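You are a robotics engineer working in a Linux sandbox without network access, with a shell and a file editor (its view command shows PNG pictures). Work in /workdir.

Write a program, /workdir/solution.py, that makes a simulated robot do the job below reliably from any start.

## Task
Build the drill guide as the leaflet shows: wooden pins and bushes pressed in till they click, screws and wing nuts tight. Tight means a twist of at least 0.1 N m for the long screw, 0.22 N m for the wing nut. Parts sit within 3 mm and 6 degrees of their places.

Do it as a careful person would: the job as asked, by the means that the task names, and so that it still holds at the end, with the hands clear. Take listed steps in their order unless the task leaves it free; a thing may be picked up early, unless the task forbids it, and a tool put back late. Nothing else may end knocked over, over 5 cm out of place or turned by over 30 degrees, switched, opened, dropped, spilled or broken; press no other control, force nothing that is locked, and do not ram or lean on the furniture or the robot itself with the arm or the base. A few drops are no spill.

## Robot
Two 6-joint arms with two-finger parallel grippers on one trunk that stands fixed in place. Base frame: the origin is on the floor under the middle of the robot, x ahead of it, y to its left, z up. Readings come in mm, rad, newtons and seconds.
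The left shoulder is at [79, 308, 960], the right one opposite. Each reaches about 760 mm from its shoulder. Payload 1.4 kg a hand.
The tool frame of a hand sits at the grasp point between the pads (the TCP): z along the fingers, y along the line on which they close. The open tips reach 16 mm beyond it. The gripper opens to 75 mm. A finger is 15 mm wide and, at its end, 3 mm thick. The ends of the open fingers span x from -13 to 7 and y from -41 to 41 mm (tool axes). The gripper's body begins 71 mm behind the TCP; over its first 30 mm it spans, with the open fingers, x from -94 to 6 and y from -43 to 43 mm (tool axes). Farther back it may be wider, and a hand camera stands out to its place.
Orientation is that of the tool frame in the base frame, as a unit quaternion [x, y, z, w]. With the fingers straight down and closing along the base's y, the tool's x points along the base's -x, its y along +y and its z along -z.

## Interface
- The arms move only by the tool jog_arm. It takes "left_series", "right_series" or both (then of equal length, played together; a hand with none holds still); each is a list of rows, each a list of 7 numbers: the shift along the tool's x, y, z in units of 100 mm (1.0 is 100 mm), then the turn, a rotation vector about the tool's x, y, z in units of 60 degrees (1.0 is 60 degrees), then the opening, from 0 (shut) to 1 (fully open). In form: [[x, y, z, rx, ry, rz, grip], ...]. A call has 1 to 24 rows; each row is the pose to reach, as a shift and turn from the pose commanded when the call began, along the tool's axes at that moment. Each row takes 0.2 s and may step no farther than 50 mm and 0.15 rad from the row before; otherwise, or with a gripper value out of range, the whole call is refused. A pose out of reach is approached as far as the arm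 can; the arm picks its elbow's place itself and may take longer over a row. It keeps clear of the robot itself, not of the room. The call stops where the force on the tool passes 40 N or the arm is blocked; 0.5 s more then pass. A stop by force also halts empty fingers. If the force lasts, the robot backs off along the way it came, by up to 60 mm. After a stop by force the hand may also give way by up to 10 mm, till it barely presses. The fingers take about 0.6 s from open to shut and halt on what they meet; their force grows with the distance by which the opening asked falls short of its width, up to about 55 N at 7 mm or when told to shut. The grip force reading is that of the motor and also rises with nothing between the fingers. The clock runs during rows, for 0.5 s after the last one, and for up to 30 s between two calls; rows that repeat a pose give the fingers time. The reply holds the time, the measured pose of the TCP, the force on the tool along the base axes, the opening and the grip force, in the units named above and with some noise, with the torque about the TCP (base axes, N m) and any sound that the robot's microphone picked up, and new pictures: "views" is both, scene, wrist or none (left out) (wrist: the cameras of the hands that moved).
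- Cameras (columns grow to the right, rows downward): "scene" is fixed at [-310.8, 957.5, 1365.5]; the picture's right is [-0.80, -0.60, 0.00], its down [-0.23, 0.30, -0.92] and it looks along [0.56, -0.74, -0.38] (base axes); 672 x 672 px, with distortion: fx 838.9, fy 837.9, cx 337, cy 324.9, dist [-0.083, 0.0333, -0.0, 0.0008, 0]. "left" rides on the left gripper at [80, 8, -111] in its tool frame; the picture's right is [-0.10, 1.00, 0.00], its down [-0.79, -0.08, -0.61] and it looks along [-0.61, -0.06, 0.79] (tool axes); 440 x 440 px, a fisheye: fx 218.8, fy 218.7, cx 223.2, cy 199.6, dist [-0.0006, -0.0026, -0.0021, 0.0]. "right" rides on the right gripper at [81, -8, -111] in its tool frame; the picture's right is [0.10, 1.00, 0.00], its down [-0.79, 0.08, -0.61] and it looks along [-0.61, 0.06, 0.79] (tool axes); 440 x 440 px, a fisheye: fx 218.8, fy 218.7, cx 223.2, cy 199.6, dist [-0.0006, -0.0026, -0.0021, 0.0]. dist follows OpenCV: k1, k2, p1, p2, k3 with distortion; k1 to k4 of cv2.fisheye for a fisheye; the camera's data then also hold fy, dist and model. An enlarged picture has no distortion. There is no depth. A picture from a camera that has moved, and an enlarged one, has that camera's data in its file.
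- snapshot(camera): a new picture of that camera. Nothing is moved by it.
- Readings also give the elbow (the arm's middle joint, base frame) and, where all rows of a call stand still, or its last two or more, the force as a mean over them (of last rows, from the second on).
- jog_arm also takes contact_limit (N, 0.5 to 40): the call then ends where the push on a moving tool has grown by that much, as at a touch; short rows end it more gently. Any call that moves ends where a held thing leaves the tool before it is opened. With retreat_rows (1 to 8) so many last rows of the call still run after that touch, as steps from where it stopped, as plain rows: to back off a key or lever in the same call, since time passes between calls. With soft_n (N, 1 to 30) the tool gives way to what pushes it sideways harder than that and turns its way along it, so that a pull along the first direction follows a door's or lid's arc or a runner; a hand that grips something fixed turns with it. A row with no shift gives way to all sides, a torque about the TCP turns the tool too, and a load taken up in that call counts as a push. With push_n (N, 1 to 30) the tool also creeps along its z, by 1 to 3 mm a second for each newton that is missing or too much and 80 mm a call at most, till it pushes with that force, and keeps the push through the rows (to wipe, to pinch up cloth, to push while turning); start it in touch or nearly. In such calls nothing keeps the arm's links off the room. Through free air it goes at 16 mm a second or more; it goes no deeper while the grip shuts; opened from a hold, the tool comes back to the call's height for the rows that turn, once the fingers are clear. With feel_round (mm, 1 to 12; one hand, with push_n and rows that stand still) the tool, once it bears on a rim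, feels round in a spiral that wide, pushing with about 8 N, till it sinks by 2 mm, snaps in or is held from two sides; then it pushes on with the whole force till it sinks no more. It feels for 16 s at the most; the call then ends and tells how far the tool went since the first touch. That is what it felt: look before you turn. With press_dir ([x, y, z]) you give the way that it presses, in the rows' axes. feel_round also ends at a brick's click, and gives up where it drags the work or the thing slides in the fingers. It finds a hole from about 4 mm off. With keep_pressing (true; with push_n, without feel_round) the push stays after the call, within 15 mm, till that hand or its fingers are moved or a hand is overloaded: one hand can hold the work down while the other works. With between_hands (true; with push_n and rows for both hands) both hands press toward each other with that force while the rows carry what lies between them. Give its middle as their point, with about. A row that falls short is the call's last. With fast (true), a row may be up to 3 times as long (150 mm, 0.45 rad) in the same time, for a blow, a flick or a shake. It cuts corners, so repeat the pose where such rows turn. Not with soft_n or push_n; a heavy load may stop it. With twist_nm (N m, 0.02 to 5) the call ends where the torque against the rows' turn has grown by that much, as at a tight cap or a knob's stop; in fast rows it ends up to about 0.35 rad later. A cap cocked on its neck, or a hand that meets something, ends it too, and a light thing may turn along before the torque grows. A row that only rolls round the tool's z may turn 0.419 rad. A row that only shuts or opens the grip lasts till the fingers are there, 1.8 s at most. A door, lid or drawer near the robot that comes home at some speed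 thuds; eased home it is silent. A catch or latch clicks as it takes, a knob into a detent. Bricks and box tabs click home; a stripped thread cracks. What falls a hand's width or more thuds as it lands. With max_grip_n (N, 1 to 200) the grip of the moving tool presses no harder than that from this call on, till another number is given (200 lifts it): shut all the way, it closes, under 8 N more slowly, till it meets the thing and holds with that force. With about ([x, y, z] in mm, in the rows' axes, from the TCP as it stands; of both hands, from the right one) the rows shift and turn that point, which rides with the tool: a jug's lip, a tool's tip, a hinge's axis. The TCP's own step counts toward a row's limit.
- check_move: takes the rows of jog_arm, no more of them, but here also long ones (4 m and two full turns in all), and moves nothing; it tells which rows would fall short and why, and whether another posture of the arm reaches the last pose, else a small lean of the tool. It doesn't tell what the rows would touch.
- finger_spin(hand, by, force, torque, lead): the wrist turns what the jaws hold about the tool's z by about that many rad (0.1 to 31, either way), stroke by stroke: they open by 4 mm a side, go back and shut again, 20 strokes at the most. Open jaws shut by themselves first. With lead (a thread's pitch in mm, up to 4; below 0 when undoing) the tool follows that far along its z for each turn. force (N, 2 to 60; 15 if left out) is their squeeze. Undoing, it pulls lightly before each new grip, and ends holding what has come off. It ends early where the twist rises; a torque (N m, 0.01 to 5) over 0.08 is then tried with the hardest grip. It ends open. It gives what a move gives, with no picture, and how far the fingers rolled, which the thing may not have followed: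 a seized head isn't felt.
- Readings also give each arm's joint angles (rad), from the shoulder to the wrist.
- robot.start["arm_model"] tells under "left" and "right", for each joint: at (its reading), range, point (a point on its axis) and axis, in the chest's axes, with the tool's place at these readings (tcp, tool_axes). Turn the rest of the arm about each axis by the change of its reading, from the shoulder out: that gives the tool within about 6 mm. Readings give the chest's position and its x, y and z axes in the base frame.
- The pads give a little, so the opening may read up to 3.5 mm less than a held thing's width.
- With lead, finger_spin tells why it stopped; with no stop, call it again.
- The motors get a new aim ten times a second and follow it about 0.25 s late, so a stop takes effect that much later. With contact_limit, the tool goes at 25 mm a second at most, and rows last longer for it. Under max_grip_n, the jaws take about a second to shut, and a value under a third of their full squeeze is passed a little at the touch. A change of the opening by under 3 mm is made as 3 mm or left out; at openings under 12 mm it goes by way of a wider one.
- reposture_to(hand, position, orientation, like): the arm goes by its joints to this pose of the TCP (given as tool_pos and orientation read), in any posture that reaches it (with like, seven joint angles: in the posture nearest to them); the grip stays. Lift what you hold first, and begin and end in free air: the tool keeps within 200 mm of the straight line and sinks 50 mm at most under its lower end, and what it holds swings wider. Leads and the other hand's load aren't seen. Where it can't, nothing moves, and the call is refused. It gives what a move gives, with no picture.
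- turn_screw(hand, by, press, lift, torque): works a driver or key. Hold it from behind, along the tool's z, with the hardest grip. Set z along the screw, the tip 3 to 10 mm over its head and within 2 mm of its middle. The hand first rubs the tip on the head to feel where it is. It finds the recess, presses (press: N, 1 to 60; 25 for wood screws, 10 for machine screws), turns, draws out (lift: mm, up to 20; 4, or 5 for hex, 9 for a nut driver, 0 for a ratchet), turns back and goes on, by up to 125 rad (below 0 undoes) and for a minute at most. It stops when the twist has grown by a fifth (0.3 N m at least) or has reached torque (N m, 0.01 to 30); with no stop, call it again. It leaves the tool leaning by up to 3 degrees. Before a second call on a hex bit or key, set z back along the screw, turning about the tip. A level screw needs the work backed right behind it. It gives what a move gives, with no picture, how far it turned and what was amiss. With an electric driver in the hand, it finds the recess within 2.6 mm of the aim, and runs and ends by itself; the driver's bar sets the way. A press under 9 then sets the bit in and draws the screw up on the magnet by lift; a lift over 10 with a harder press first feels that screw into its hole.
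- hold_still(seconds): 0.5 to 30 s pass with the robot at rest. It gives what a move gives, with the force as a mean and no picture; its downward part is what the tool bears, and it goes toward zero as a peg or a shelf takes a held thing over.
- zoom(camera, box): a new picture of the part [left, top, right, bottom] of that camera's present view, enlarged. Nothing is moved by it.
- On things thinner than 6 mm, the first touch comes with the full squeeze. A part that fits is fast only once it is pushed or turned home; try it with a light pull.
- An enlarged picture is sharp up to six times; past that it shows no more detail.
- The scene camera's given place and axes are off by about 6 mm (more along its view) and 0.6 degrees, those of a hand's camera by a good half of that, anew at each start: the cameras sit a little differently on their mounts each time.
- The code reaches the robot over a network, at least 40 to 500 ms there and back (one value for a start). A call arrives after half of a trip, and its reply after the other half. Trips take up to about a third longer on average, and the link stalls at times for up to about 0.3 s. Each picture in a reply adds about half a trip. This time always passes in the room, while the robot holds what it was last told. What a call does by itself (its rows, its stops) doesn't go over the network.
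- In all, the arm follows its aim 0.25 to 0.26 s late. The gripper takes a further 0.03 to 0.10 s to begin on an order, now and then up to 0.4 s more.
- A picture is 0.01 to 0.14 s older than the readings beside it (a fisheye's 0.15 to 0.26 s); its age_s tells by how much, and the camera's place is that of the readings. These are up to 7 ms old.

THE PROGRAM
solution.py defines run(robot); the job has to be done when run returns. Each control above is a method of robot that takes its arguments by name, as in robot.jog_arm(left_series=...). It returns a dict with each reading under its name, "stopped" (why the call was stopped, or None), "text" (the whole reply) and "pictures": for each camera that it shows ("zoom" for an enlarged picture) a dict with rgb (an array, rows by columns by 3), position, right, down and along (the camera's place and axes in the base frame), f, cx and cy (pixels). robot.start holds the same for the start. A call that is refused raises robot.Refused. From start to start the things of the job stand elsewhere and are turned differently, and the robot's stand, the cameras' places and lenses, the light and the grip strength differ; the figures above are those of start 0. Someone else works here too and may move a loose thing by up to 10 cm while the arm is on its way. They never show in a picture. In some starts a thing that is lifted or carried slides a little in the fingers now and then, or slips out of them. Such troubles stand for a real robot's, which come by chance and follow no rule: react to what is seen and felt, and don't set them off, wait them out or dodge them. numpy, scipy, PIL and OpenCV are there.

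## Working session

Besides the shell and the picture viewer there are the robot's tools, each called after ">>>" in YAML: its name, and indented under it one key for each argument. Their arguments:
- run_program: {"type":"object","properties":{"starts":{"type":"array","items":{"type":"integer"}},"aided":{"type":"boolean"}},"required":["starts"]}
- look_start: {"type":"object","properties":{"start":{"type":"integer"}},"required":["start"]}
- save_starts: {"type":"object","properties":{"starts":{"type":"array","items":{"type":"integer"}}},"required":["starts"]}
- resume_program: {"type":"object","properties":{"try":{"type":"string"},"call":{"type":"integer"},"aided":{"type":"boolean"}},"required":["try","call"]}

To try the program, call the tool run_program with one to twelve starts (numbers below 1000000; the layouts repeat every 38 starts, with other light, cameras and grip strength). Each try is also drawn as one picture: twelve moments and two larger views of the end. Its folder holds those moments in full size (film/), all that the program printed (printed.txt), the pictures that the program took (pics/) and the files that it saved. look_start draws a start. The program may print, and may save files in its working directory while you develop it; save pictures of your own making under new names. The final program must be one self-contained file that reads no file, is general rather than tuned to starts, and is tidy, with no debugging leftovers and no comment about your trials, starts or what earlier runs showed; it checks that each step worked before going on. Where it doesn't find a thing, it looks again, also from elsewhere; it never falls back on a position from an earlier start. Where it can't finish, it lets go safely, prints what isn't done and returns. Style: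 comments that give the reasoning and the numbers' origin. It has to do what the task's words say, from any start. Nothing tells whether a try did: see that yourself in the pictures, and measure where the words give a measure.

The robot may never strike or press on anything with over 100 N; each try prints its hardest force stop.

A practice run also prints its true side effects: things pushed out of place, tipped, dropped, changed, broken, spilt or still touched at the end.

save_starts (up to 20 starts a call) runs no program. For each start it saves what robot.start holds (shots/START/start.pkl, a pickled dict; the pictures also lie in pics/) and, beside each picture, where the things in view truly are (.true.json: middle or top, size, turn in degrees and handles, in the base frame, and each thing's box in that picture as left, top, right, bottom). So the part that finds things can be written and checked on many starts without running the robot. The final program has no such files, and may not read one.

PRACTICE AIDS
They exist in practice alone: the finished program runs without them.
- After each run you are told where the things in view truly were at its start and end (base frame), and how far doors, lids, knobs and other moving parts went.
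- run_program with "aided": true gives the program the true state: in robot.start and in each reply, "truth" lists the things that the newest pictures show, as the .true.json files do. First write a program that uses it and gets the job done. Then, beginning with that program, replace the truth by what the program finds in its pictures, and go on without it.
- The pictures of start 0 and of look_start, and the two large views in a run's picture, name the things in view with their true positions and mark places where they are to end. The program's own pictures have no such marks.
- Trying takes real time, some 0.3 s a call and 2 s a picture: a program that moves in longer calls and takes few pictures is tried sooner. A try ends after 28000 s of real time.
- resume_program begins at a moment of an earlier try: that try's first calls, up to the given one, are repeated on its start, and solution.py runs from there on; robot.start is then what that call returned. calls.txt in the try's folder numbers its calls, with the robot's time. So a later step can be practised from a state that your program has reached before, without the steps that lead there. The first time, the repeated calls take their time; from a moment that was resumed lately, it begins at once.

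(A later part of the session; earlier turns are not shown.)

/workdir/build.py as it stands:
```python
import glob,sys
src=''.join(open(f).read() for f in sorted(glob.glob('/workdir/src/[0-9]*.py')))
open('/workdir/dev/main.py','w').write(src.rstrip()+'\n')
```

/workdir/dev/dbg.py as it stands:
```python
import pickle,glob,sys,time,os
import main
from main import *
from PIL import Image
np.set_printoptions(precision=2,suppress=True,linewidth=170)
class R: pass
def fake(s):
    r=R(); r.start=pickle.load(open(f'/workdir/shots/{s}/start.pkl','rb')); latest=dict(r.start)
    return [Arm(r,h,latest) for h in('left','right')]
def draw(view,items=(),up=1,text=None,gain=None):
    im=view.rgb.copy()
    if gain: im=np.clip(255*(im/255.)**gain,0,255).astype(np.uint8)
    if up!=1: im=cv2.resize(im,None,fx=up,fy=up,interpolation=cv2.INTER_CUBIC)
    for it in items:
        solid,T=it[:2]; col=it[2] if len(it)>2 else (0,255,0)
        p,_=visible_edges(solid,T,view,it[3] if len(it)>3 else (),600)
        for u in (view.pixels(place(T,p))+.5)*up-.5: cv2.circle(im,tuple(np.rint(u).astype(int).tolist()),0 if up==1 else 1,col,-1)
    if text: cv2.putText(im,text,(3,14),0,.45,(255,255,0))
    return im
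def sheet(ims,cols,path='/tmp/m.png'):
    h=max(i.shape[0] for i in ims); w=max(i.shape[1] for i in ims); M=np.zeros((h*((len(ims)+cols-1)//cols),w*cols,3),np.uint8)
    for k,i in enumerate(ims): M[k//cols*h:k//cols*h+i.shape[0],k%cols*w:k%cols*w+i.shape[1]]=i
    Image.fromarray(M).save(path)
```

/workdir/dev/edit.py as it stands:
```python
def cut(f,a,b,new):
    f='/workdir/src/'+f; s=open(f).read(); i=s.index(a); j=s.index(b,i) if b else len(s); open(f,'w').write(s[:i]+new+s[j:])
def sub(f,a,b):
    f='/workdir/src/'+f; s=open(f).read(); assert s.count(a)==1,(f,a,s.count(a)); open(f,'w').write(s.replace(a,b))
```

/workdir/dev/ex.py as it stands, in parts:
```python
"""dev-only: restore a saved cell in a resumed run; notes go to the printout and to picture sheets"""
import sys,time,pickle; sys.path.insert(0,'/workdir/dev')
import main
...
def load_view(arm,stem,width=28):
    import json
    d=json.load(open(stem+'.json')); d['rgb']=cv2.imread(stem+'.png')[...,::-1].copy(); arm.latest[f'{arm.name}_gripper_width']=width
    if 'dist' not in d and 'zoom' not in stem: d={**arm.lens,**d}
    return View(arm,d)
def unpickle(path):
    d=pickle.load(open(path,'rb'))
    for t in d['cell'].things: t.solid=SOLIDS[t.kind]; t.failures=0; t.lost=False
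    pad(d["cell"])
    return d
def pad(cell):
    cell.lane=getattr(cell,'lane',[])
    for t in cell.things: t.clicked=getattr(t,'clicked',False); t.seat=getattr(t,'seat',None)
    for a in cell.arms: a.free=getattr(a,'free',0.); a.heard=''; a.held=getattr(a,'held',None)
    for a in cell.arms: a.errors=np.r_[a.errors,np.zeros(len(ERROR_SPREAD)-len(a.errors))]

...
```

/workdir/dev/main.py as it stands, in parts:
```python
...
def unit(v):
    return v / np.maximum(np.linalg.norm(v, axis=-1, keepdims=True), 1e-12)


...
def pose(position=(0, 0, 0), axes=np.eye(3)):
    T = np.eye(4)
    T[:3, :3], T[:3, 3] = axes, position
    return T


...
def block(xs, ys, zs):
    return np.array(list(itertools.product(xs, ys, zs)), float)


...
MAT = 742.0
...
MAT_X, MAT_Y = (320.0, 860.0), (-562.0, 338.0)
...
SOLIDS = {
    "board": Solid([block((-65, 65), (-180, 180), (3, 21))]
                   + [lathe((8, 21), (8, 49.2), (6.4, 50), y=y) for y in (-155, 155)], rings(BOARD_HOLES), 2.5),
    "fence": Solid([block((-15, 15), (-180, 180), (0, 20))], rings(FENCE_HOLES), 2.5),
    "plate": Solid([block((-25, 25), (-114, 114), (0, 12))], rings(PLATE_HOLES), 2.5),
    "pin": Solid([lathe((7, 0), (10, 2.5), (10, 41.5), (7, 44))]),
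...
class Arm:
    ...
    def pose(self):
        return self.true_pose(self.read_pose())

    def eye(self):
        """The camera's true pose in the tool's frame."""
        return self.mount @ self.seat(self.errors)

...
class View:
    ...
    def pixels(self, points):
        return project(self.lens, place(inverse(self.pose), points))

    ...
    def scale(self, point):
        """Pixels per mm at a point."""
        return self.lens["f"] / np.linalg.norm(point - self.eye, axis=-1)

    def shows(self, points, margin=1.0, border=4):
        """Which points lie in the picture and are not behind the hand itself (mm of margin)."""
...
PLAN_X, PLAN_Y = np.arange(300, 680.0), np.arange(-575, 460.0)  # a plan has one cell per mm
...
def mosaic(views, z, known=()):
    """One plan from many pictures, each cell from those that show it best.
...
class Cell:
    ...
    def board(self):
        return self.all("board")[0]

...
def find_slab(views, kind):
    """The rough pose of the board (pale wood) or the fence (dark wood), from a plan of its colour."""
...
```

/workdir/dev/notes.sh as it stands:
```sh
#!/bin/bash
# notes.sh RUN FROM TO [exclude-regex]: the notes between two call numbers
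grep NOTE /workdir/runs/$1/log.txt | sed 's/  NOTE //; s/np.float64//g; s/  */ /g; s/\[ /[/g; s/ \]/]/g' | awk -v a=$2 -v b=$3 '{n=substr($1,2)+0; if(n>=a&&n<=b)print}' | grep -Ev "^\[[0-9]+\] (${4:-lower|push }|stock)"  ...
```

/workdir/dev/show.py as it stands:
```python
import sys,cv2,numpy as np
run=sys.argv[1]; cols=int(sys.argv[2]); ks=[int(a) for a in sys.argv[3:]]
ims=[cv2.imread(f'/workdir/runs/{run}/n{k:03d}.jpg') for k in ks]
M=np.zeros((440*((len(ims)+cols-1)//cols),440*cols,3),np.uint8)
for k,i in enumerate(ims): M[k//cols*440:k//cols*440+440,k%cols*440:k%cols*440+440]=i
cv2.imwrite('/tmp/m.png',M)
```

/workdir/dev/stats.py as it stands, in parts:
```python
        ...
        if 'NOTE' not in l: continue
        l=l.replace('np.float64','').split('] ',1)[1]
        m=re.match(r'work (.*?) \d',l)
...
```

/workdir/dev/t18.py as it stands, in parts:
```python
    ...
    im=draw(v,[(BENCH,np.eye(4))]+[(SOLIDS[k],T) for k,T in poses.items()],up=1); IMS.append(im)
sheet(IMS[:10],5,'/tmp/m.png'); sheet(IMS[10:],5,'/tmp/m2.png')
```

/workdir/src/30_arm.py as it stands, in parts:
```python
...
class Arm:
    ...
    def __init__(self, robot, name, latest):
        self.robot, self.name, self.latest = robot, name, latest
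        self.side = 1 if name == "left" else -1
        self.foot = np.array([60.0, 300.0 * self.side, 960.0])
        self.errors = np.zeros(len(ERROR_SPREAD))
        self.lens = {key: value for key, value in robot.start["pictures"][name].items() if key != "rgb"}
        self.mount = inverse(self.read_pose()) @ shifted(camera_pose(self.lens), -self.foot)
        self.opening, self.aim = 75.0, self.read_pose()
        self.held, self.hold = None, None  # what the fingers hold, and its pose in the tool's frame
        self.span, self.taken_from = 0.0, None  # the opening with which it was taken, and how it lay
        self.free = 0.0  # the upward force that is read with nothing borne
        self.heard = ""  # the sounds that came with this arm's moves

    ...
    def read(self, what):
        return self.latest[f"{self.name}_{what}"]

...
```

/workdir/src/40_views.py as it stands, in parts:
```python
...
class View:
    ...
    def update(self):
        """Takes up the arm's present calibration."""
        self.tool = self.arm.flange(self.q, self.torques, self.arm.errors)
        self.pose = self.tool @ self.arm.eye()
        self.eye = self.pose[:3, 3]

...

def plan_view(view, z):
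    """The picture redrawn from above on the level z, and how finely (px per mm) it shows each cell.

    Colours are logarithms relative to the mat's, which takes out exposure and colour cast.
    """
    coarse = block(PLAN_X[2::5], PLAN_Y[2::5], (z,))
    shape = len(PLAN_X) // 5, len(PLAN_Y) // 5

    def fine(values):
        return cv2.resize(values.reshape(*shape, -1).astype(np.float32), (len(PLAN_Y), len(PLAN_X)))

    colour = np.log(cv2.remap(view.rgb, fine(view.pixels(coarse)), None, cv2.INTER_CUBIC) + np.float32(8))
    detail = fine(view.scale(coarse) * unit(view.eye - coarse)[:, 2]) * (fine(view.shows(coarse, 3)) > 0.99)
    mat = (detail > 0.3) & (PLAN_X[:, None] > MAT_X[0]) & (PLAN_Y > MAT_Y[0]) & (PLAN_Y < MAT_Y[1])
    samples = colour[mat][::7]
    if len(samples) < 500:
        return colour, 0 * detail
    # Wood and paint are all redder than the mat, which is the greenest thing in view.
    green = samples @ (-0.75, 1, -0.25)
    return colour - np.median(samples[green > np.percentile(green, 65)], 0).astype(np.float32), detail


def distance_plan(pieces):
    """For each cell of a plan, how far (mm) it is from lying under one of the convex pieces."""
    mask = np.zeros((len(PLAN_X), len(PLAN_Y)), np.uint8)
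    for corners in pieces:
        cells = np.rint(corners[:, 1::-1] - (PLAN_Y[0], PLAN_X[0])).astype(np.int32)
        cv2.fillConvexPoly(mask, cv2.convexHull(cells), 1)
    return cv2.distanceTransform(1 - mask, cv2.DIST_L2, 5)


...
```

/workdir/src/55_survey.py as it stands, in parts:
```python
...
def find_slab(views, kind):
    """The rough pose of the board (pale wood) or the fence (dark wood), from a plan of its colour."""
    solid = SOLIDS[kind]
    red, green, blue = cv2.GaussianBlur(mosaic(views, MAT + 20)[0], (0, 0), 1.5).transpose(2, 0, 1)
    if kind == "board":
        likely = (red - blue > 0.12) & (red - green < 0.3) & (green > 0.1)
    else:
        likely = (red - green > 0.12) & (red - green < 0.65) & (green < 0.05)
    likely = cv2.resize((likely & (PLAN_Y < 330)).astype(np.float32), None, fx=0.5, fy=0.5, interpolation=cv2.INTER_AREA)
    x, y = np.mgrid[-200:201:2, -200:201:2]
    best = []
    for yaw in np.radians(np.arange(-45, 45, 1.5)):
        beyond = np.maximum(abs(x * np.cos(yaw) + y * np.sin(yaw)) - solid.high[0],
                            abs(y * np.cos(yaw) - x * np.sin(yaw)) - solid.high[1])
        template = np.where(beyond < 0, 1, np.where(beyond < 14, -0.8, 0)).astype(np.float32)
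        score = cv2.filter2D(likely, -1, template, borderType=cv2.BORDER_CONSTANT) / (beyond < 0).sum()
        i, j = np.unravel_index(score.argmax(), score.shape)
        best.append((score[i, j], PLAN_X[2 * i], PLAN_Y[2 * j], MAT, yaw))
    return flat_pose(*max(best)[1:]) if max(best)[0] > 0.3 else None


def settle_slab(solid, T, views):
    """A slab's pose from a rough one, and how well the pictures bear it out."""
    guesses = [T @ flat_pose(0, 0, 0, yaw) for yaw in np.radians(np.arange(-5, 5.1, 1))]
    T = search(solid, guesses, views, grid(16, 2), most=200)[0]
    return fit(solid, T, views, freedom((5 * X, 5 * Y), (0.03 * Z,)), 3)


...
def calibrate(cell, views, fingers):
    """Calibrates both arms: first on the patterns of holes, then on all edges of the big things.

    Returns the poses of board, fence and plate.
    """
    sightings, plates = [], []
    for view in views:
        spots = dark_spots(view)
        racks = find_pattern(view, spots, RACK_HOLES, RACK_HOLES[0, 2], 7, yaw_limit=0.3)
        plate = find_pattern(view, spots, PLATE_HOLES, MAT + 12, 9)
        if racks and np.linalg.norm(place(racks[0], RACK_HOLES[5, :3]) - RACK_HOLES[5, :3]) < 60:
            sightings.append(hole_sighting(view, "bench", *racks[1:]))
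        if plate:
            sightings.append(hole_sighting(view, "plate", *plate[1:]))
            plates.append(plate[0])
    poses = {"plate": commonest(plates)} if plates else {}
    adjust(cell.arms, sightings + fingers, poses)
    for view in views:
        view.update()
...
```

```bash
cd /workdir && grep -h calibrated runs/07[34]_start*/log.txt | cut -c1-90; cat >> dev/ex.py <<'EOF'
def survey_views(run):
    """the cell as the survey left it, and the survey's pictures"""
    import glob
    d='/workdir/runs/'+run; cell=unpickle(d+'/s-1.pk')['cell']; views=[]
    fs=sorted(glob.glob(d+'/pics/*.png'),key=lambda f:int(os.path.basename(f).split('_')[0])); zooms=0
    for f in fs[4:]:
        cam=f[:-4].split('_')[-1]
        if cam=='zoom':
            zooms+=1
            if zooms==6: break
            continue
        views.append(load_view(getattr(cell,cam),f[:-4],75))
    return cell,views
EOF
cat > /tmp/t1.py <<'EOF'
import sys; sys.path.insert(0,'/workdir/dev')
from ex import *
ims=[]
for run in sys.argv[1:]:
    cell,views=survey_views(run)
    plan,seen=mosaic(views,MAT+20)
    red, green, blue = cv2.GaussianBlur(plan, (0, 0), 1.5).transpose(2, 0, 1)
    likely = (red - blue > 0.12) & (red - green < 0.3) & (green > 0.1)
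    im=np.clip(np.exp(plan)*90,0,255).astype(np.uint8)
    ims.append(np.vstack([im,np.repeat(np.uint8(likely*255)[...,None],3,2)]))
    print(run,len(views),find_slab(views,'board')[:3,3],cell.board.pose[:3,3])
cv2.imwrite('/tmp/m.png',np.hstack(ims)[...,::-1])
EOF
OMP_NUM_THREADS=1 python /tmp/t1.py 074_start12 074_start13
```

```text
  NOTE [86] calibrated 0.48 [  1.4 -97.4   0.1] [   9.4 -100.4   -2.6]
  NOTE [81] calibrated 0.48 [102.8   1.2  -1.4] [110.3   2.3  -2.2]
  NOTE [87] calibrated 0.46 [34.1 54.5 -4.9] [44.  49.4 -1.6]
  NOTE [85] calibrated 0.37 [  51.1 -100.4   -2.6] [  41.4 -102.4   -0.8]
  NOTE [87] calibrated 0.59 [ -51.3 -105.2   -5.5] [ -39.3 -101.6   -3.7]
  NOTE [85] calibrated 0.44 [-94.8 -98.4 -10.5] [-111.1 -100.    -7.7]
  NOTE [80] calibrated 0.42 [128.5 -48.1  -6.2] [109.7 -50.3  -2.6]
  NOTE [74] calibrated 0.36 [ 88.3 -98.5  -2.5] [  91.6 -104.1   -0.2]
  NOTE [86] calibrated 0.46 [  1.5 -97.5  -0.1] [   9.5 -100.4   -3.1]
  NOTE [81] calibrated 0.42 [91.8 -3.1  0.4] [106.5  -5.7  -2.1]
  NOTE [89] calibrated 0.48 [-0.7 50.3 -1. ] [11.2 53.  -6.4]
  NOTE [87] calibrated 0.43 [  4.4 -51.4  -3.6] [ 17.6 -49.3  -6.4]
  NOTE [88] calibrated 0.42 [-8.8 49.2 -2.5] [ 3.1 51.  -3.6]
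074_start12 30 [572.  59. 742.] [570.7  45.9 742. ]
074_start13 29 [ 572. -113.  742.] [ 569.8 -112.4  742. ]
```

View /tmp/m.png

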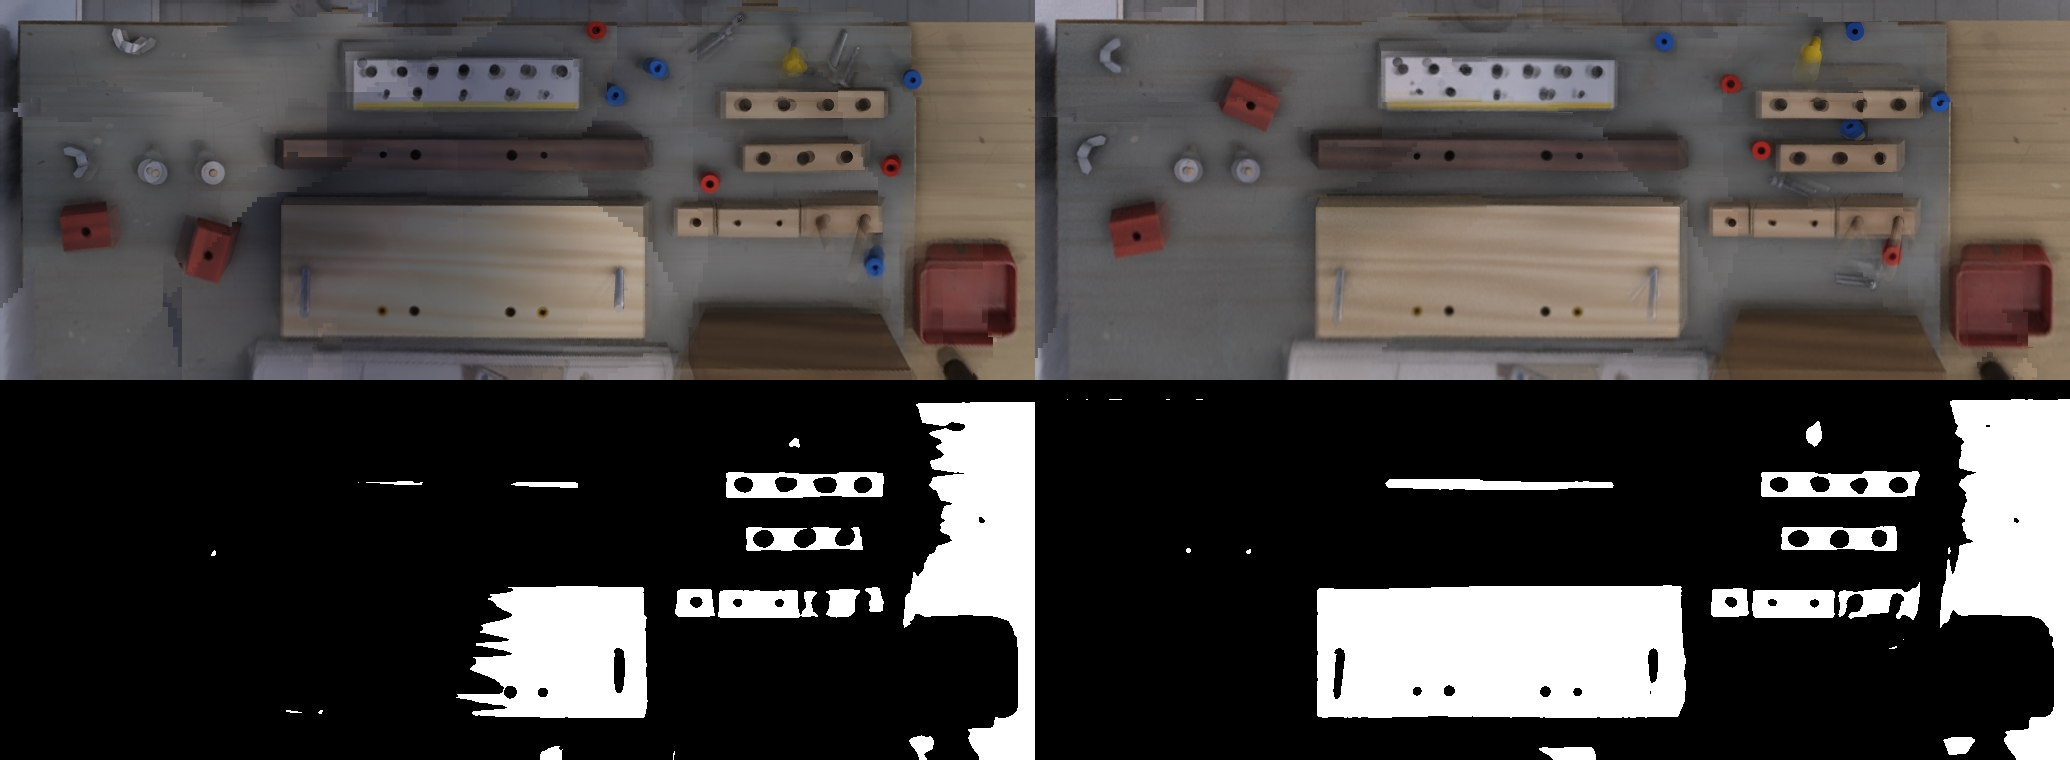

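```bash
cd /workdir && cat > /tmp/t2.py <<'EOF'
import sys; sys.path.insert(0,'/workdir/dev')
from ex import *
np.set_printoptions(precision=2)
def ref(view,z):
    coarse = block(PLAN_X[2::5], PLAN_Y[2::5], (z,))
    shape = len(PLAN_X) // 5, len(PLAN_Y) // 5
    def fine(values):
        return cv2.resize(values.reshape(*shape, -1).astype(np.float32), (len(PLAN_Y), len(PLAN_X)))
    colour = np.log(cv2.remap(view.rgb, fine(view.pixels(coarse)), None, cv2.INTER_CUBIC) + np.float32(8))
    detail = fine(view.scale(coarse) * unit(view.eye - coarse)[:, 2]) * (fine(view.shows(coarse, 3)) > 0.99)
    mat = (detail > 0.3) & (PLAN_X[:, None] > MAT_X[0]) & (PLAN_Y > MAT_Y[0]) & (PLAN_Y < MAT_Y[1])
    samples = colour[mat][::7]
    green = samples @ (-0.75, 1, -0.25)
    r=np.median(samples[green > np.percentile(green, 65)], 0)
    wall=np.median(np.log(view.rgb[330:400,180:260].reshape(-1,3)+8.),0)
    return np.r_[r[1],r[0]-r[1],r[2]-r[1],wall[1],wall[0]-wall[1],wall[2]-wall[1]]
for run in sys.argv[1:]:
    cell,views=survey_views(run)
    for v in views: print(v.arm.name[0],v.eye.round(),ref(v,MAT+20))
EOF
OMP_NUM_THREADS=1 python /tmp/t2.py 074_start12
```

```text
l [323. 312. 958.] [ 4.92  0.03 -0.11  3.85  0.    0.04]
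l [380. 364. 920.] [ 4.85  0.04 -0.12  3.81  0.    0.  ]
l [421. 201. 959.] [ 4.89  0.03 -0.12  4.06  0.02 -0.02]
l [394.  71. 932.] [ 4.84  0.03 -0.13  3.58  0.    0.  ]
l [389. 204. 925.] [ 4.86  0.04 -0.11  3.83  0.    0.02]
l [256. 228. 841.] [ 4.9   0.03 -0.11  3.66 -0.03  0.  ]
l [330. 187. 965.] [ 4.75  0.02 -0.11  3.95  0.    0.02]
l [405. 315. 846.] [ 4.88  0.02 -0.12  3.89  0.02 -0.02]
l [ 449.  216. 1013.] [ 4.95  0.03 -0.12  4.49  0.02 -0.01]
l [405. 114. 926.] [ 4.78  0.03 -0.14  3.81  0.    0.  ]
l [325.  61. 947.] [ 4.79  0.01 -0.11  3.87  0.    0.  ]
l [441.  -8. 964.] [ 4.9   0.02 -0.12  4.39  0.02 -0.03]
l [438. 158. 924.] [ 4.71  0.02 -0.11  3.95  0.04 -0.02]
l [381.  51. 943.] [ 4.81  0.02 -0.12  3.93  0.02  0.  ]
l [465.  46. 874.] [ 4.66  0.04 -0.13  3.93  0.02 -0.04]
r [ 331. -470.  961.] [ 5.07 -0.02 -0.07  4.16 -0.05  0.06]
r [ 412. -480.  928.] [ 5.06 -0.01 -0.08  4.08 -0.05  0.07]
r [ 351. -417.  848.] [ 5.04 -0.02 -0.07  4.11 -0.05  0.06]
r [ 418. -381.  937.] [ 5.14 -0.02 -0.07  4.2  -0.05  0.06]
r [ 336. -372.  960.] [ 4.95 -0.04 -0.04  4.16 -0.05  0.08]
r [ 271. -276.  843.] [ 5.06 -0.02 -0.07  4.03 -0.06  0.05]
r [352. -97. 934.] [ 4.99 -0.01 -0.06  4.01 -0.02  0.  ]
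r [ 438. -144.  951.] [ 5.56  0.02 -0.22  4.61 -0.01  0.01]
r [ 392. -270. 1009.] [ 5.08 -0.02 -0.06  4.2  -0.06  0.07]
r [ 446. -265.  872.] [ 5.55  0.02 -0.23  4.03 -0.04  0.05]
r [ 413. -197.  923.] [ 5.52  0.04 -0.23  4.06 -0.05  0.05]
r [ 330. -165.  965.] [ 5.21 -0.03 -0.11  4.09 -0.05  0.08]
r [ 330. -115.  945.] [ 5.53  0.03 -0.21  4.06 -0.05  0.07]
r [ 300. -110.  964.] [ 5.26  0.   -0.09  4.03 -0.06  0.09]
r [353. -21. 875.] [ 5.48  0.   -0.17  4.03 -0.04  0.02]
```

```bash
cd /workdir && python - <<'EOF'
import sys; sys.path.insert(0,'dev')
from edit import *
sub('40_views.py','''def plan_view(view, z):
    """The picture redrawn from above on the level z, and how finely (px per mm) it shows each cell.

    Colours are logarithms relative to the mat's, which takes out exposure and colour cast.
    """
''','''def mat_samples(view):
    """The colours (as logarithms) that a picture has over the mat, of the mat or of what lies on it."""
    points = block(PLAN_X[PLAN_X > MAT_X[0]][2::4], np.arange(MAT_Y[0] + 4, MAT_Y[1], 4), (MAT,))
    points = points[view.scale(points) * unit(view.eye - points)[:, 2] > 0.3]
    columns, rows = np.rint(view.pixels(points[view.shows(points, 3)])).astype(int).T
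    return np.log(view.rgb[rows, columns] + 8.0)


def likest(colours, colour):
    """The median of the third of the colours that are nearest to one in hue."""
    off = np.ptp(colours - colour, axis=1)
    return np.median(colours[off <= np.quantile(off, 1 / 3)], 0)


def mat_colour(views):
    """How one camera renders the mat: it is the commonest colour in a tour over all of it."""
    colours = np.vstack([mat_samples(view) for view in views])
    return functools.reduce(lambda colour, _: likest(colours, colour), range(5), np.median(colours, 0))


def plan_view(view, z):
    """The picture redrawn from above on the level z, and how finely (px per mm) it shows each cell.

    Colours are logarithms relative to the mat's, which takes out exposure and colour cast.
    """
''')
cut('40_views.py','    mat = (detail > 0.3) & (PLAN_X','def distance_plan','''    samples = mat_samples(view)
    if len(samples) < 200:
        return colour, 0 * detail
    return colour - likest(samples, view.arm.mat_colour).astype(np.float32), detail


''')
sub('30_arm.py','''        self.opening, self.aim = 75.0''','''        self.mat_colour = np.zeros(3)  # as this hand's camera renders it
        self.opening, self.aim = 75.0''')
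sub('55_survey.py','''    for view in views:
        view.update()
    for kind in ("board", "fence"):''','''    for view in views:
        view.update()
    for arm in cell.arms:
        arm.mat_colour = mat_colour([view for view in views if view.arm is arm])
    for kind in ("board", "fence"):''')
EOF
python build.py
python - <<'EOF'
s=open('/workdir/dev/ex.py').read()
s=s.replace("    return cell,views\n","    for a in cell.arms: a.mat_colour=mat_colour([v for v in views if v.arm is a])\n    return cell,views\n")
s=s.replace("    for a in cell.arms: a.errors=np.r_","    for a in cell.arms: a.mat_colour=getattr(a,'mat_colour',np.array([4.9,4.9,4.8]))\n    for t in cell.things: t.fast=getattr(t,'fast',bool(t.seat))\n    for a in cell.arms: a.errors=np.r_")
open('/workdir/dev/ex.py','w').write(s)
EOF
cat > /tmp/t1.py <<'EOF'
import sys; sys.path.insert(0,'/workdir/dev')
from ex import *
np.set_printoptions(precision=2)
ims=[]
for run in sys.argv[1:]:
    cell,views=survey_views(run)
    plan,seen=mosaic(views,MAT+20)
    P=cv2.GaussianBlur(plan, (0, 0), 1.5)
    red, green, blue = P.transpose(2, 0, 1)
    out=[]
    for name,(x,y,dx,dy) in dict(board=(570,-112,55,170),fence=(455,-112,9,170),mat=(620,-450,30,80)).items():
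        s=P[x-300-dx:x-300+dx,y+575-dy:y+575+dy].reshape(-1,3)
        out.append(f"{name} rb{np.percentile(s[:,0]-s[:,2],[5,95])} rg{np.percentile(s[:,0]-s[:,1],[5,95])} g{np.percentile(s[:,1],[5,95])}")
    res=[settle_slab(SOLIDS[k],find_slab(views,k),views) for k in('board','fence')]
    print(run[9:],*out,[(T[:2,3].round().tolist(),round(s,2)) for T,s in res])
    likely = (red - blue > 0.12) & (red - green < 0.3) & (green > 0.1)
    ims.append(np.clip(np.exp(plan)*90,0,255).astype(np.uint8)[::2,::2])
cv2.imwrite('/tmp/m.png',np.vstack([np.hstack(ims[i:i+3]) for i in range(0,len(ims),3)])[...,::-1])
EOF
OMP_NUM_THREADS=1 python /tmp/t1.py 074_start{1,3,6,7,8,9,10,11,12,13,15,19} | sed 's/np.float64//g'
```

```text
1 board rb[0.12 0.29] rg[0.05 0.12] g[-0.06  0.5 ] fence rb[0.15 0.29] rg[0.14 0.22] g[-0.71 -0.17] mat rb[-0.02  0.  ] rg[-0.01  0.  ] g[-0.1   0.02] [([570.0, -112.0], (0.63)), ([455.0, -112.0], (0.72))]
3 board rb[0.13 0.31] rg[0.05 0.13] g[-0.18  0.53] fence rb[0.04 0.27] rg[0.03 0.21] g[-0.69 -0.11] mat rb[-0.03 -0.  ] rg[-0.01  0.  ] g[-0.03  0.05] [([570.0, -112.0], (0.61)), ([449.0, -136.0], (0.7))]
6 board rb[0.16 0.27] rg[0.07 0.11] g[-0.07  0.48] fence rb[-0.05  0.26] rg[-0.01  0.21] g[-1.29 -0.26] mat rb[-0.1  0. ] rg[-0.03  0.  ] g[-0.11  0.04] [([570.0, -112.0], (0.68)), ([471.0, -139.0], (0.73))]
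7 board rb[0.13 0.31] rg[0.06 0.13] g[-0.31  0.51] fence rb[0.16 0.3 ] rg[0.15 0.23] g[-0.92 -0.27] mat rb[-0.02  0.01] rg[-0.01  0.01] g[-0.03  0.06] [([568.0, -113.0], (0.62)), ([453.0, -113.0], (0.72))]
8 board rb[0.16 0.33] rg[0.06 0.14] g[0.25 0.62] fence rb[0.13 0.32] rg[0.14 0.24] g[-0.75 -0.23] mat rb[-0.03  0.03] rg[-0.01  0.02] g[-0.08  0.05] [([570.0, -112.0], (0.63)), ([455.0, -112.0], (0.66))]
9 board rb[0.18 0.29] rg[0.07 0.12] g[0.1  0.57] fence rb[0.16 0.28] rg[0.15 0.22] g[-0.75 -0.23] mat rb[-0.03  0.01] rg[-0.02  0.01] g[-0.03  0.04] [([569.0, -113.0], (0.64)), ([454.0, -112.0], (0.71))]
10 board rb[0.15 0.27] rg[0.06 0.11] g[-0.13  0.62] fence rb[0.16 0.28] rg[0.15 0.22] g[-0.71 -0.24] mat rb[-0.03  0.  ] rg[-0.01  0.01] g[-0.04  0.04] [([570.0, -112.0], (0.6)), ([455.0, -112.0], (0.71))]
11 board rb[0.2  0.32] rg[0.08 0.14] g[0.26 0.56] fence rb[0.06 0.26] rg[0.04 0.21] g[-0.97 -0.25] mat rb[-0.03  0.01] rg[-0.03  0.01] g[-0.06  0.07] [([570.0, -112.0], (0.7)), ([467.0, -127.0], (0.78))]
12 board rb[0.12 0.27] rg[0.02 0.11] g[0.1  0.65] fence rb[0.15 0.27] rg[0.15 0.22] g[-0.72 -0.17] mat rb[-0.02  0.01] rg[-0.01  0.01] g[-0.05  0.05] [([570.0, -113.0], (0.62)), ([454.0, -112.0], (0.7))]
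13 board rb[0.23 0.31] rg[0.1  0.14] g[0.29 0.59] fence rb[0.16 0.29] rg[0.16 0.23] g[-0.75 -0.26] mat rb[-0.03  0.  ] rg[-0.02  0.  ] g[-0.    0.07] [([570.0, -112.0], (0.62)), ([455.0, -112.0], (0.67))]
15 board rb[0.12 0.26] rg[0.05 0.11] g[-0.13  0.48] fence rb[0.16 0.27] rg[0.15 0.21] g[-0.85 -0.21] mat rb[-0.02  0.87] rg[-0.01  0.77] g[-0.67  0.04] [([570.0, -112.0], (0.62)), ([455.0, -112.0], (0.71))]
19 board rb[0.21 0.34] rg[0.08 0.14] g[0.35 0.66] fence rb[0.16 0.29] rg[0.15 0.22] g[-0.71 -0.24] mat rb[-0.02  0.59] rg[-0.01  0.55] g[-0.45  0.13] [([570.0, -112.0], (0.68)), ([455.0, -112.0], (0.69))]
```

```bash
cd /workdir && python - <<'EOF'
import sys; sys.path.insert(0,'dev')
from edit import *
sub('55_survey.py','''    if kind == "board":
        likely = (red - blue > 0.12) & (red - green < 0.3) & (green > 0.1)
    else:
        likely = (red - green > 0.12) & (red - green < 0.65) & (green < 0.05)
''','''    # Both woods are at least 0.12 redder than the mat; paint is far redder still.
    wood, dark = (red - blue > 0.07) & (red - green < 0.4), red - 1.15 * green + green * 0 > 0.14
    likely = wood & (dark if kind == "fence" else ~dark)
'''.replace(' + green * 0',''))
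EOF
python build.py; OMP_NUM_THREADS=1 python /tmp/t1.py 074_start{1,3,6,7,8,9,10,11,12,13,15,19} | sed 's/np.float64//g; s/board.*\[(\[/[([/' ; dev/notes.sh 074_start13 1180 1600 | cut -c1-130 | head -120
```

```text
1 [([570.0, -112.0], (0.63)), ([455.0, -112.0], (0.72))]
3 [([570.0, -112.0], (0.61)), ([449.0, -136.0], (0.7))]
6 [([570.0, -112.0], (0.68)), ([471.0, -139.0], (0.73))]
7 [([568.0, -113.0], (0.62)), ([453.0, -113.0], (0.72))]
8 [([570.0, -112.0], (0.63)), ([455.0, -112.0], (0.66))]
9 [([569.0, -113.0], (0.64)), ([454.0, -112.0], (0.71))]
10 [([570.0, -112.0], (0.6)), ([455.0, -112.0], (0.71))]
11 [([570.0, -112.0], (0.7)), ([467.0, -127.0], (0.78))]
12 [([570.0, -113.0], (0.62)), ([454.0, -112.0], (0.7))]
13 [([570.0, -112.0], (0.62)), ([455.0, -112.0], (0.67))]
15 [([570.0, -112.0], (0.62)), ([455.0, -112.0], (0.71))]
19 [([570.0, -112.0], (0.68)), ([455.0, -112.0], (0.69))]
[1180] look red bush 0.69 [-2.9 2.5 -0.8] 0.00 #196
[1180] plan red bush [450.7 154.4 752.5] 0 [(0.4, 'l', 21, True)]
[1182] look red bush 0.78 [-1.1 -0.6 0.] 0.00 #197
[1190] grip 16.50 18 [-0.3 0.3 0.5] [-0.1 -0.3 0.2]
[1194] in hand red bush 0.76 [3. -3. -2.7] [-0.6 -2.3 -0.1] #198
[1194] work red bush 0.81 [-1.7 -1. 0.] -6.64 #199
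[1201] felt 3.10 3.30
[1203] in hand red bush 0.76 [-0.1 0. -0.] [-0. 0.1 -0.] #200
[1203] work red bush 0.81 [2. 1.5 0.] -6.40 #201
[1208] hop [0.5 -0.2 -1.] 0.32 [0. 0. 0.] [0.4 -0.3 -0.]
[1210] in hand red bush 0.76 [0.1 0. -0.] [0. 0.1 -0.] #202
[1210] work red bush 0.85 [0.1 0.2 -0.] -6.47 #203
[1216] hop [-1.6 0.8 -0.6] -0.11 [-0.8 0.4 0.] [0.7 -0.4 -0.]
[1218] in hand red bush 0.75 [0. -0. 0.] [0. -0. -0.] #204
[1218] work red bush 0.79 [0.1 -0.3 0.] -6.44 #205
[1225] hop [0.2 -0.6 -0.9] 0.32 [-0.4 -0.8 -0.] [0.3 -0.2 -0.]
[1227] in hand red bush 0.75 [0. -0. 0.] [0. -0. -0.1] #206
[1227] work red bush 0.78 [-0.1 0.1 0.] -6.45 #207
[1234] hop [-0.2 1.2 -1.] 0.40 [0.4 1.2 0.] [0.6 -0. 0.]
[1236] in hand red bush 0.75 [0.1 -0. 0.] [0. -0. -0.] #208
[1236] work red bush 0.79 [-0.1 -0.4 0.] -6.49 #209
[1242] hop [-1. -1.6 -0.7] -0.20 [-0.8 -1.6 -0.] [0.2 -0. 0.]
[1244] in hand red bush 0.75 [0. -0. 0.] [0. -0. -0.] #210
[1244] work red bush 0.81 [-0.5 0.1 0.] -6.55 #211
[1247] hop [1.4 0.4 -1.3] 0.43 [1.6 0.8 0.] [0.1 0. 0.]
[1251] in hand red bush 0.76 [-0.1 0.1 0.2] [0.2 -0. -0.] #212
[1251] work red bush 0.86 [-0.9 -2.4 0.] -6.66 #213
[1257] felt -1.53 7.00
[1259] in hand red bush 0.74 [0.3 -0.2 0.] [0. -0.2 0.] #214
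[1259] work red bush 0.84 [2.1 2.6 0.] -6.54 #215
[1266] hop [1.1 -0.6 -4.1] 3.03 [0. 0. 0.] [-0. -0.3 0.]
[1268] pushed [0.9 -0.2 -4.6] 2.90 #216
[1270] wiggled [0.9 -0.4 -4.5] 2.99 #217
[1272] in hand red bush 0.17 [-0.5 0.5 -0.] [0. 0. 0.] #218
[1272] TROUBLE the red bush does not sit in the fingers as it was taken
[1298] look red bush 0.88 [-3.4 0.6 -0.7] 0.00 #219
[1298] plan red bush [460.6 124.1 752.5] 0 [(0.4, 'l', 21, True)]
[1300] look red bush 0.76 [0.4 -2.4 0.] 0.02 #220
[1308] grip 16.50 18 [-0.3 0.7 0.7] [-0. -0.2 1.1]
[1312] in hand red bush 0.72 [-0.4 0.4 1.1] [-0. 0.7 -0.] #221
[1312] work red bush 0.86 [-3.7 -1.6 0.] -7.38 #222
[1318] felt -0.64 2.60
[1320] in hand red bush 0.69 [-0.1 0. 0.] [0. 0. -0.] #223
[1320] work red bush 0.87 [0.8 2.6 0.] -7.21 #224
[1327] hop [-0.8 -0.3 -0.3] -0.56 [0. 0. 0.] [0.4 -0.3 -0.]
[1329] in hand red bush 0.70 [0.1 -0. 0.] [-0. 0. -0.1] #225
[1329] work red bush 0.87 [0.2 -0. 0.] -7.16 #226
[1334] hop [1.2 0.9 -1.2] 0.64 [0.8 0.4 0.] [-0. -0.5 -0.]
[1336] in hand red bush 0.68 [-0.1 0. 0.] [-0. 0.1 -0.] #227
[1336] work red bush 0.85 [-0.2 -0.4 -0.] -7.22 #228
[1346] hop [0.6 -0.8 -10.6] 9.71 [0.4 -0.8 0.] [0.2 -0.2 -0.]
[1349] pushed [-0.2 -0.8 -12.3] 10.76 #229
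[1353] work red bush 0.84 [0.1 -0.3 0.] -7.15 #230
[1353] high red bush 0.81 [0.4 0. 1.2] #231
[1355] work red bush 0.90 [-1.8 -1.1 -0.] -7.20 #232
[1355] high red bush 0.80 [0.3 -0.1 1.3] #233
[1369] HEARD snap
[1370] pressed #234
[1373] work red bush 0.88 [1.1 1.6 0.] -7.11 #235
[1373] high red bush 0.96 [0.3 -0.1 -0.2] #236
[1373] DONE 9 red bush t=2177 cpu=150
[1373] plan blue bush [431.4 239.8 752.9] 36 [(3.4, 'l', 63, True), (3.7, 'l', 39, False)]
[1376] look blue bush 0.27 [3.6 -1.1 -1.9] 89.77 #237
[1376] TROUBLE the blue bush is not where it was seen
[1387] look blue bush 0.61 [-0.3 1.4 -0.3] 100.10 #238
[1387] plan blue bush [402.3 330.6 752.5] 0 [(0.7, 'l', 27, True)]
[1389] look blue bush 0.75 [0.4 1.9 -0.] 0.00 #239
[1399] grip 16.50 18 [-0.9 -1.2 0.2] [0.1 0.6 0.3]
[1404] in hand blue bush 0.73 [1.3 -4.4 -1.6] [-0.6 -2.3 -0.] #240
[1404] work blue bush 0.82 [-1.3 -2.4 0.] -7.54 #241
[1412] felt 2.88 2.80
[1414] in hand blue bush 0.69 [0.1 -0.1 0.] [0. -0. 0.] #242
[1414] work blue bush 0.91 [0.5 -1.2 0.] -7.50 #243
[1421] hop [0.7 -1. -10.2] 9.50 [0. 0. 0.] [0.4 -0.3 -0.]
[1424] pushed [0.3 0.4 -12.4] 10.35 #244
[1428] work blue bush 0.92 [1.7 2.7 0.] -7.27 #245
[1428] high blue bush 0.80 [0.3 -0.1 1.] #246
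[1433] work blue bush 0.97 [-0.9 -1.5 0.] -7.18 #247
[1433] high blue bush 0.82 [0.3 0.2 0.8] #248
[1442] HEARD snap
[1443] pressed #249
[1446] work blue bush 0.97 [0.3 -0.4 0.] -7.27 #250
[1446] high blue bush 0.98 [0.2 0.1 -0.4] #251
[1446] DONE 10 blue bush t=2290 cpu=157
[1446] plan red bush [558.2 280.7 753.2] 15 [(1.5, 'l', 42, True)]
[1451] look red bush 0.84 [-2.2 -1.2 -0.7] 0.19 #252
[1451] plan red bush [555.9 279.5 752.5] 0 [(1.8, 'l', 33, True)]
[1453] look red bush 0.84 [-1.1 1.3 -0.] 0.00 #253
[1463] grip 16.50 18 [-0.5 -0.1 0.1] [0.5 -0.8 0.8]
[1467] in hand red bush 0.75 [-3. 0.5 2.1] [-0.2 0.6 0.] #254
[1467] work red bush 0.79 [-2.2 3. -0.] -7.34 #255
[1481] felt 9.83 8.00
[1483] in hand red bush 0.15 [-0.3 -0.1 -0.] [0. -0. 0.] #256
[1483] TROUBLE the red bush does not sit in the fingers as it was taken
[1510] look red bush 0.88 [1.6 2.1 -0.] 0.00 #257
[1510] plan red bush [469.7 123. 752.5] 0 [(0.7, 'l', 27, True)]
[1512] look red bush 0.77 [-0.3 -0.4 -0.] 0.00 #258
[1521] grip 16.50 18 [1.3 0.1 0.8] [-0.1 -0.9 0.1]
[1525] in hand red bush 0.77 [4.3 -4. -2.9] [-0. -2.6 0.] #259
[1525] work red bush 0.45 [-5.9 4.8 -0.] -9.98 #260
[1525] seek 0.62 0.21 [1.1 4.8 -0.] -12.50 #261
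[1525] TROUBLE the board is not where it was seen
[1528] in hand red bush 0.75 [-0.1 -0.2 0.2] [-0.6 0.1 0.1] #262
[1538] plan red bush [466.1 124.5 752.5] 0 [(0.7, 'l', 27, True)]
[1540] look red bush 0.77 [-5.5 -2.6 0.] 0.00 #263
[1549] grip 16.50 18 [-0.1 0. 0.4] [0.1 -0. 0.2]
[1553] in hand red bush 0.73 [-2.2 0.7 1.6] [-1.7 -0.2 -0.] #264
[1553] work red bush 0.80 [-4.2 3.8 -0.] -15.26 #265
[1564] felt 4.11 4.00
[1566] in hand red bush 0.15 [-0.9 0.8 0.] [-0. -0. -0.1] #266
[1566] TROUBLE the red bush does not sit in the fingers as it was taken
[1592] look red bush 0.88 [-0.1 -0.1 -0.7] 0.00 #267
[1592] plan red bush [463. 122.9 752.5] 0 [(0.7, 'l', 27, True)]
[1594] look red bush 0.77 [-0. -0.5 -0.] 0.00 #268
```

```bash
cd /workdir && python dev/show.py 074_start13 5 198 200 208 214 216 217 218 240 254 256 259 264 266 221 223
```

```text
(no output)
```

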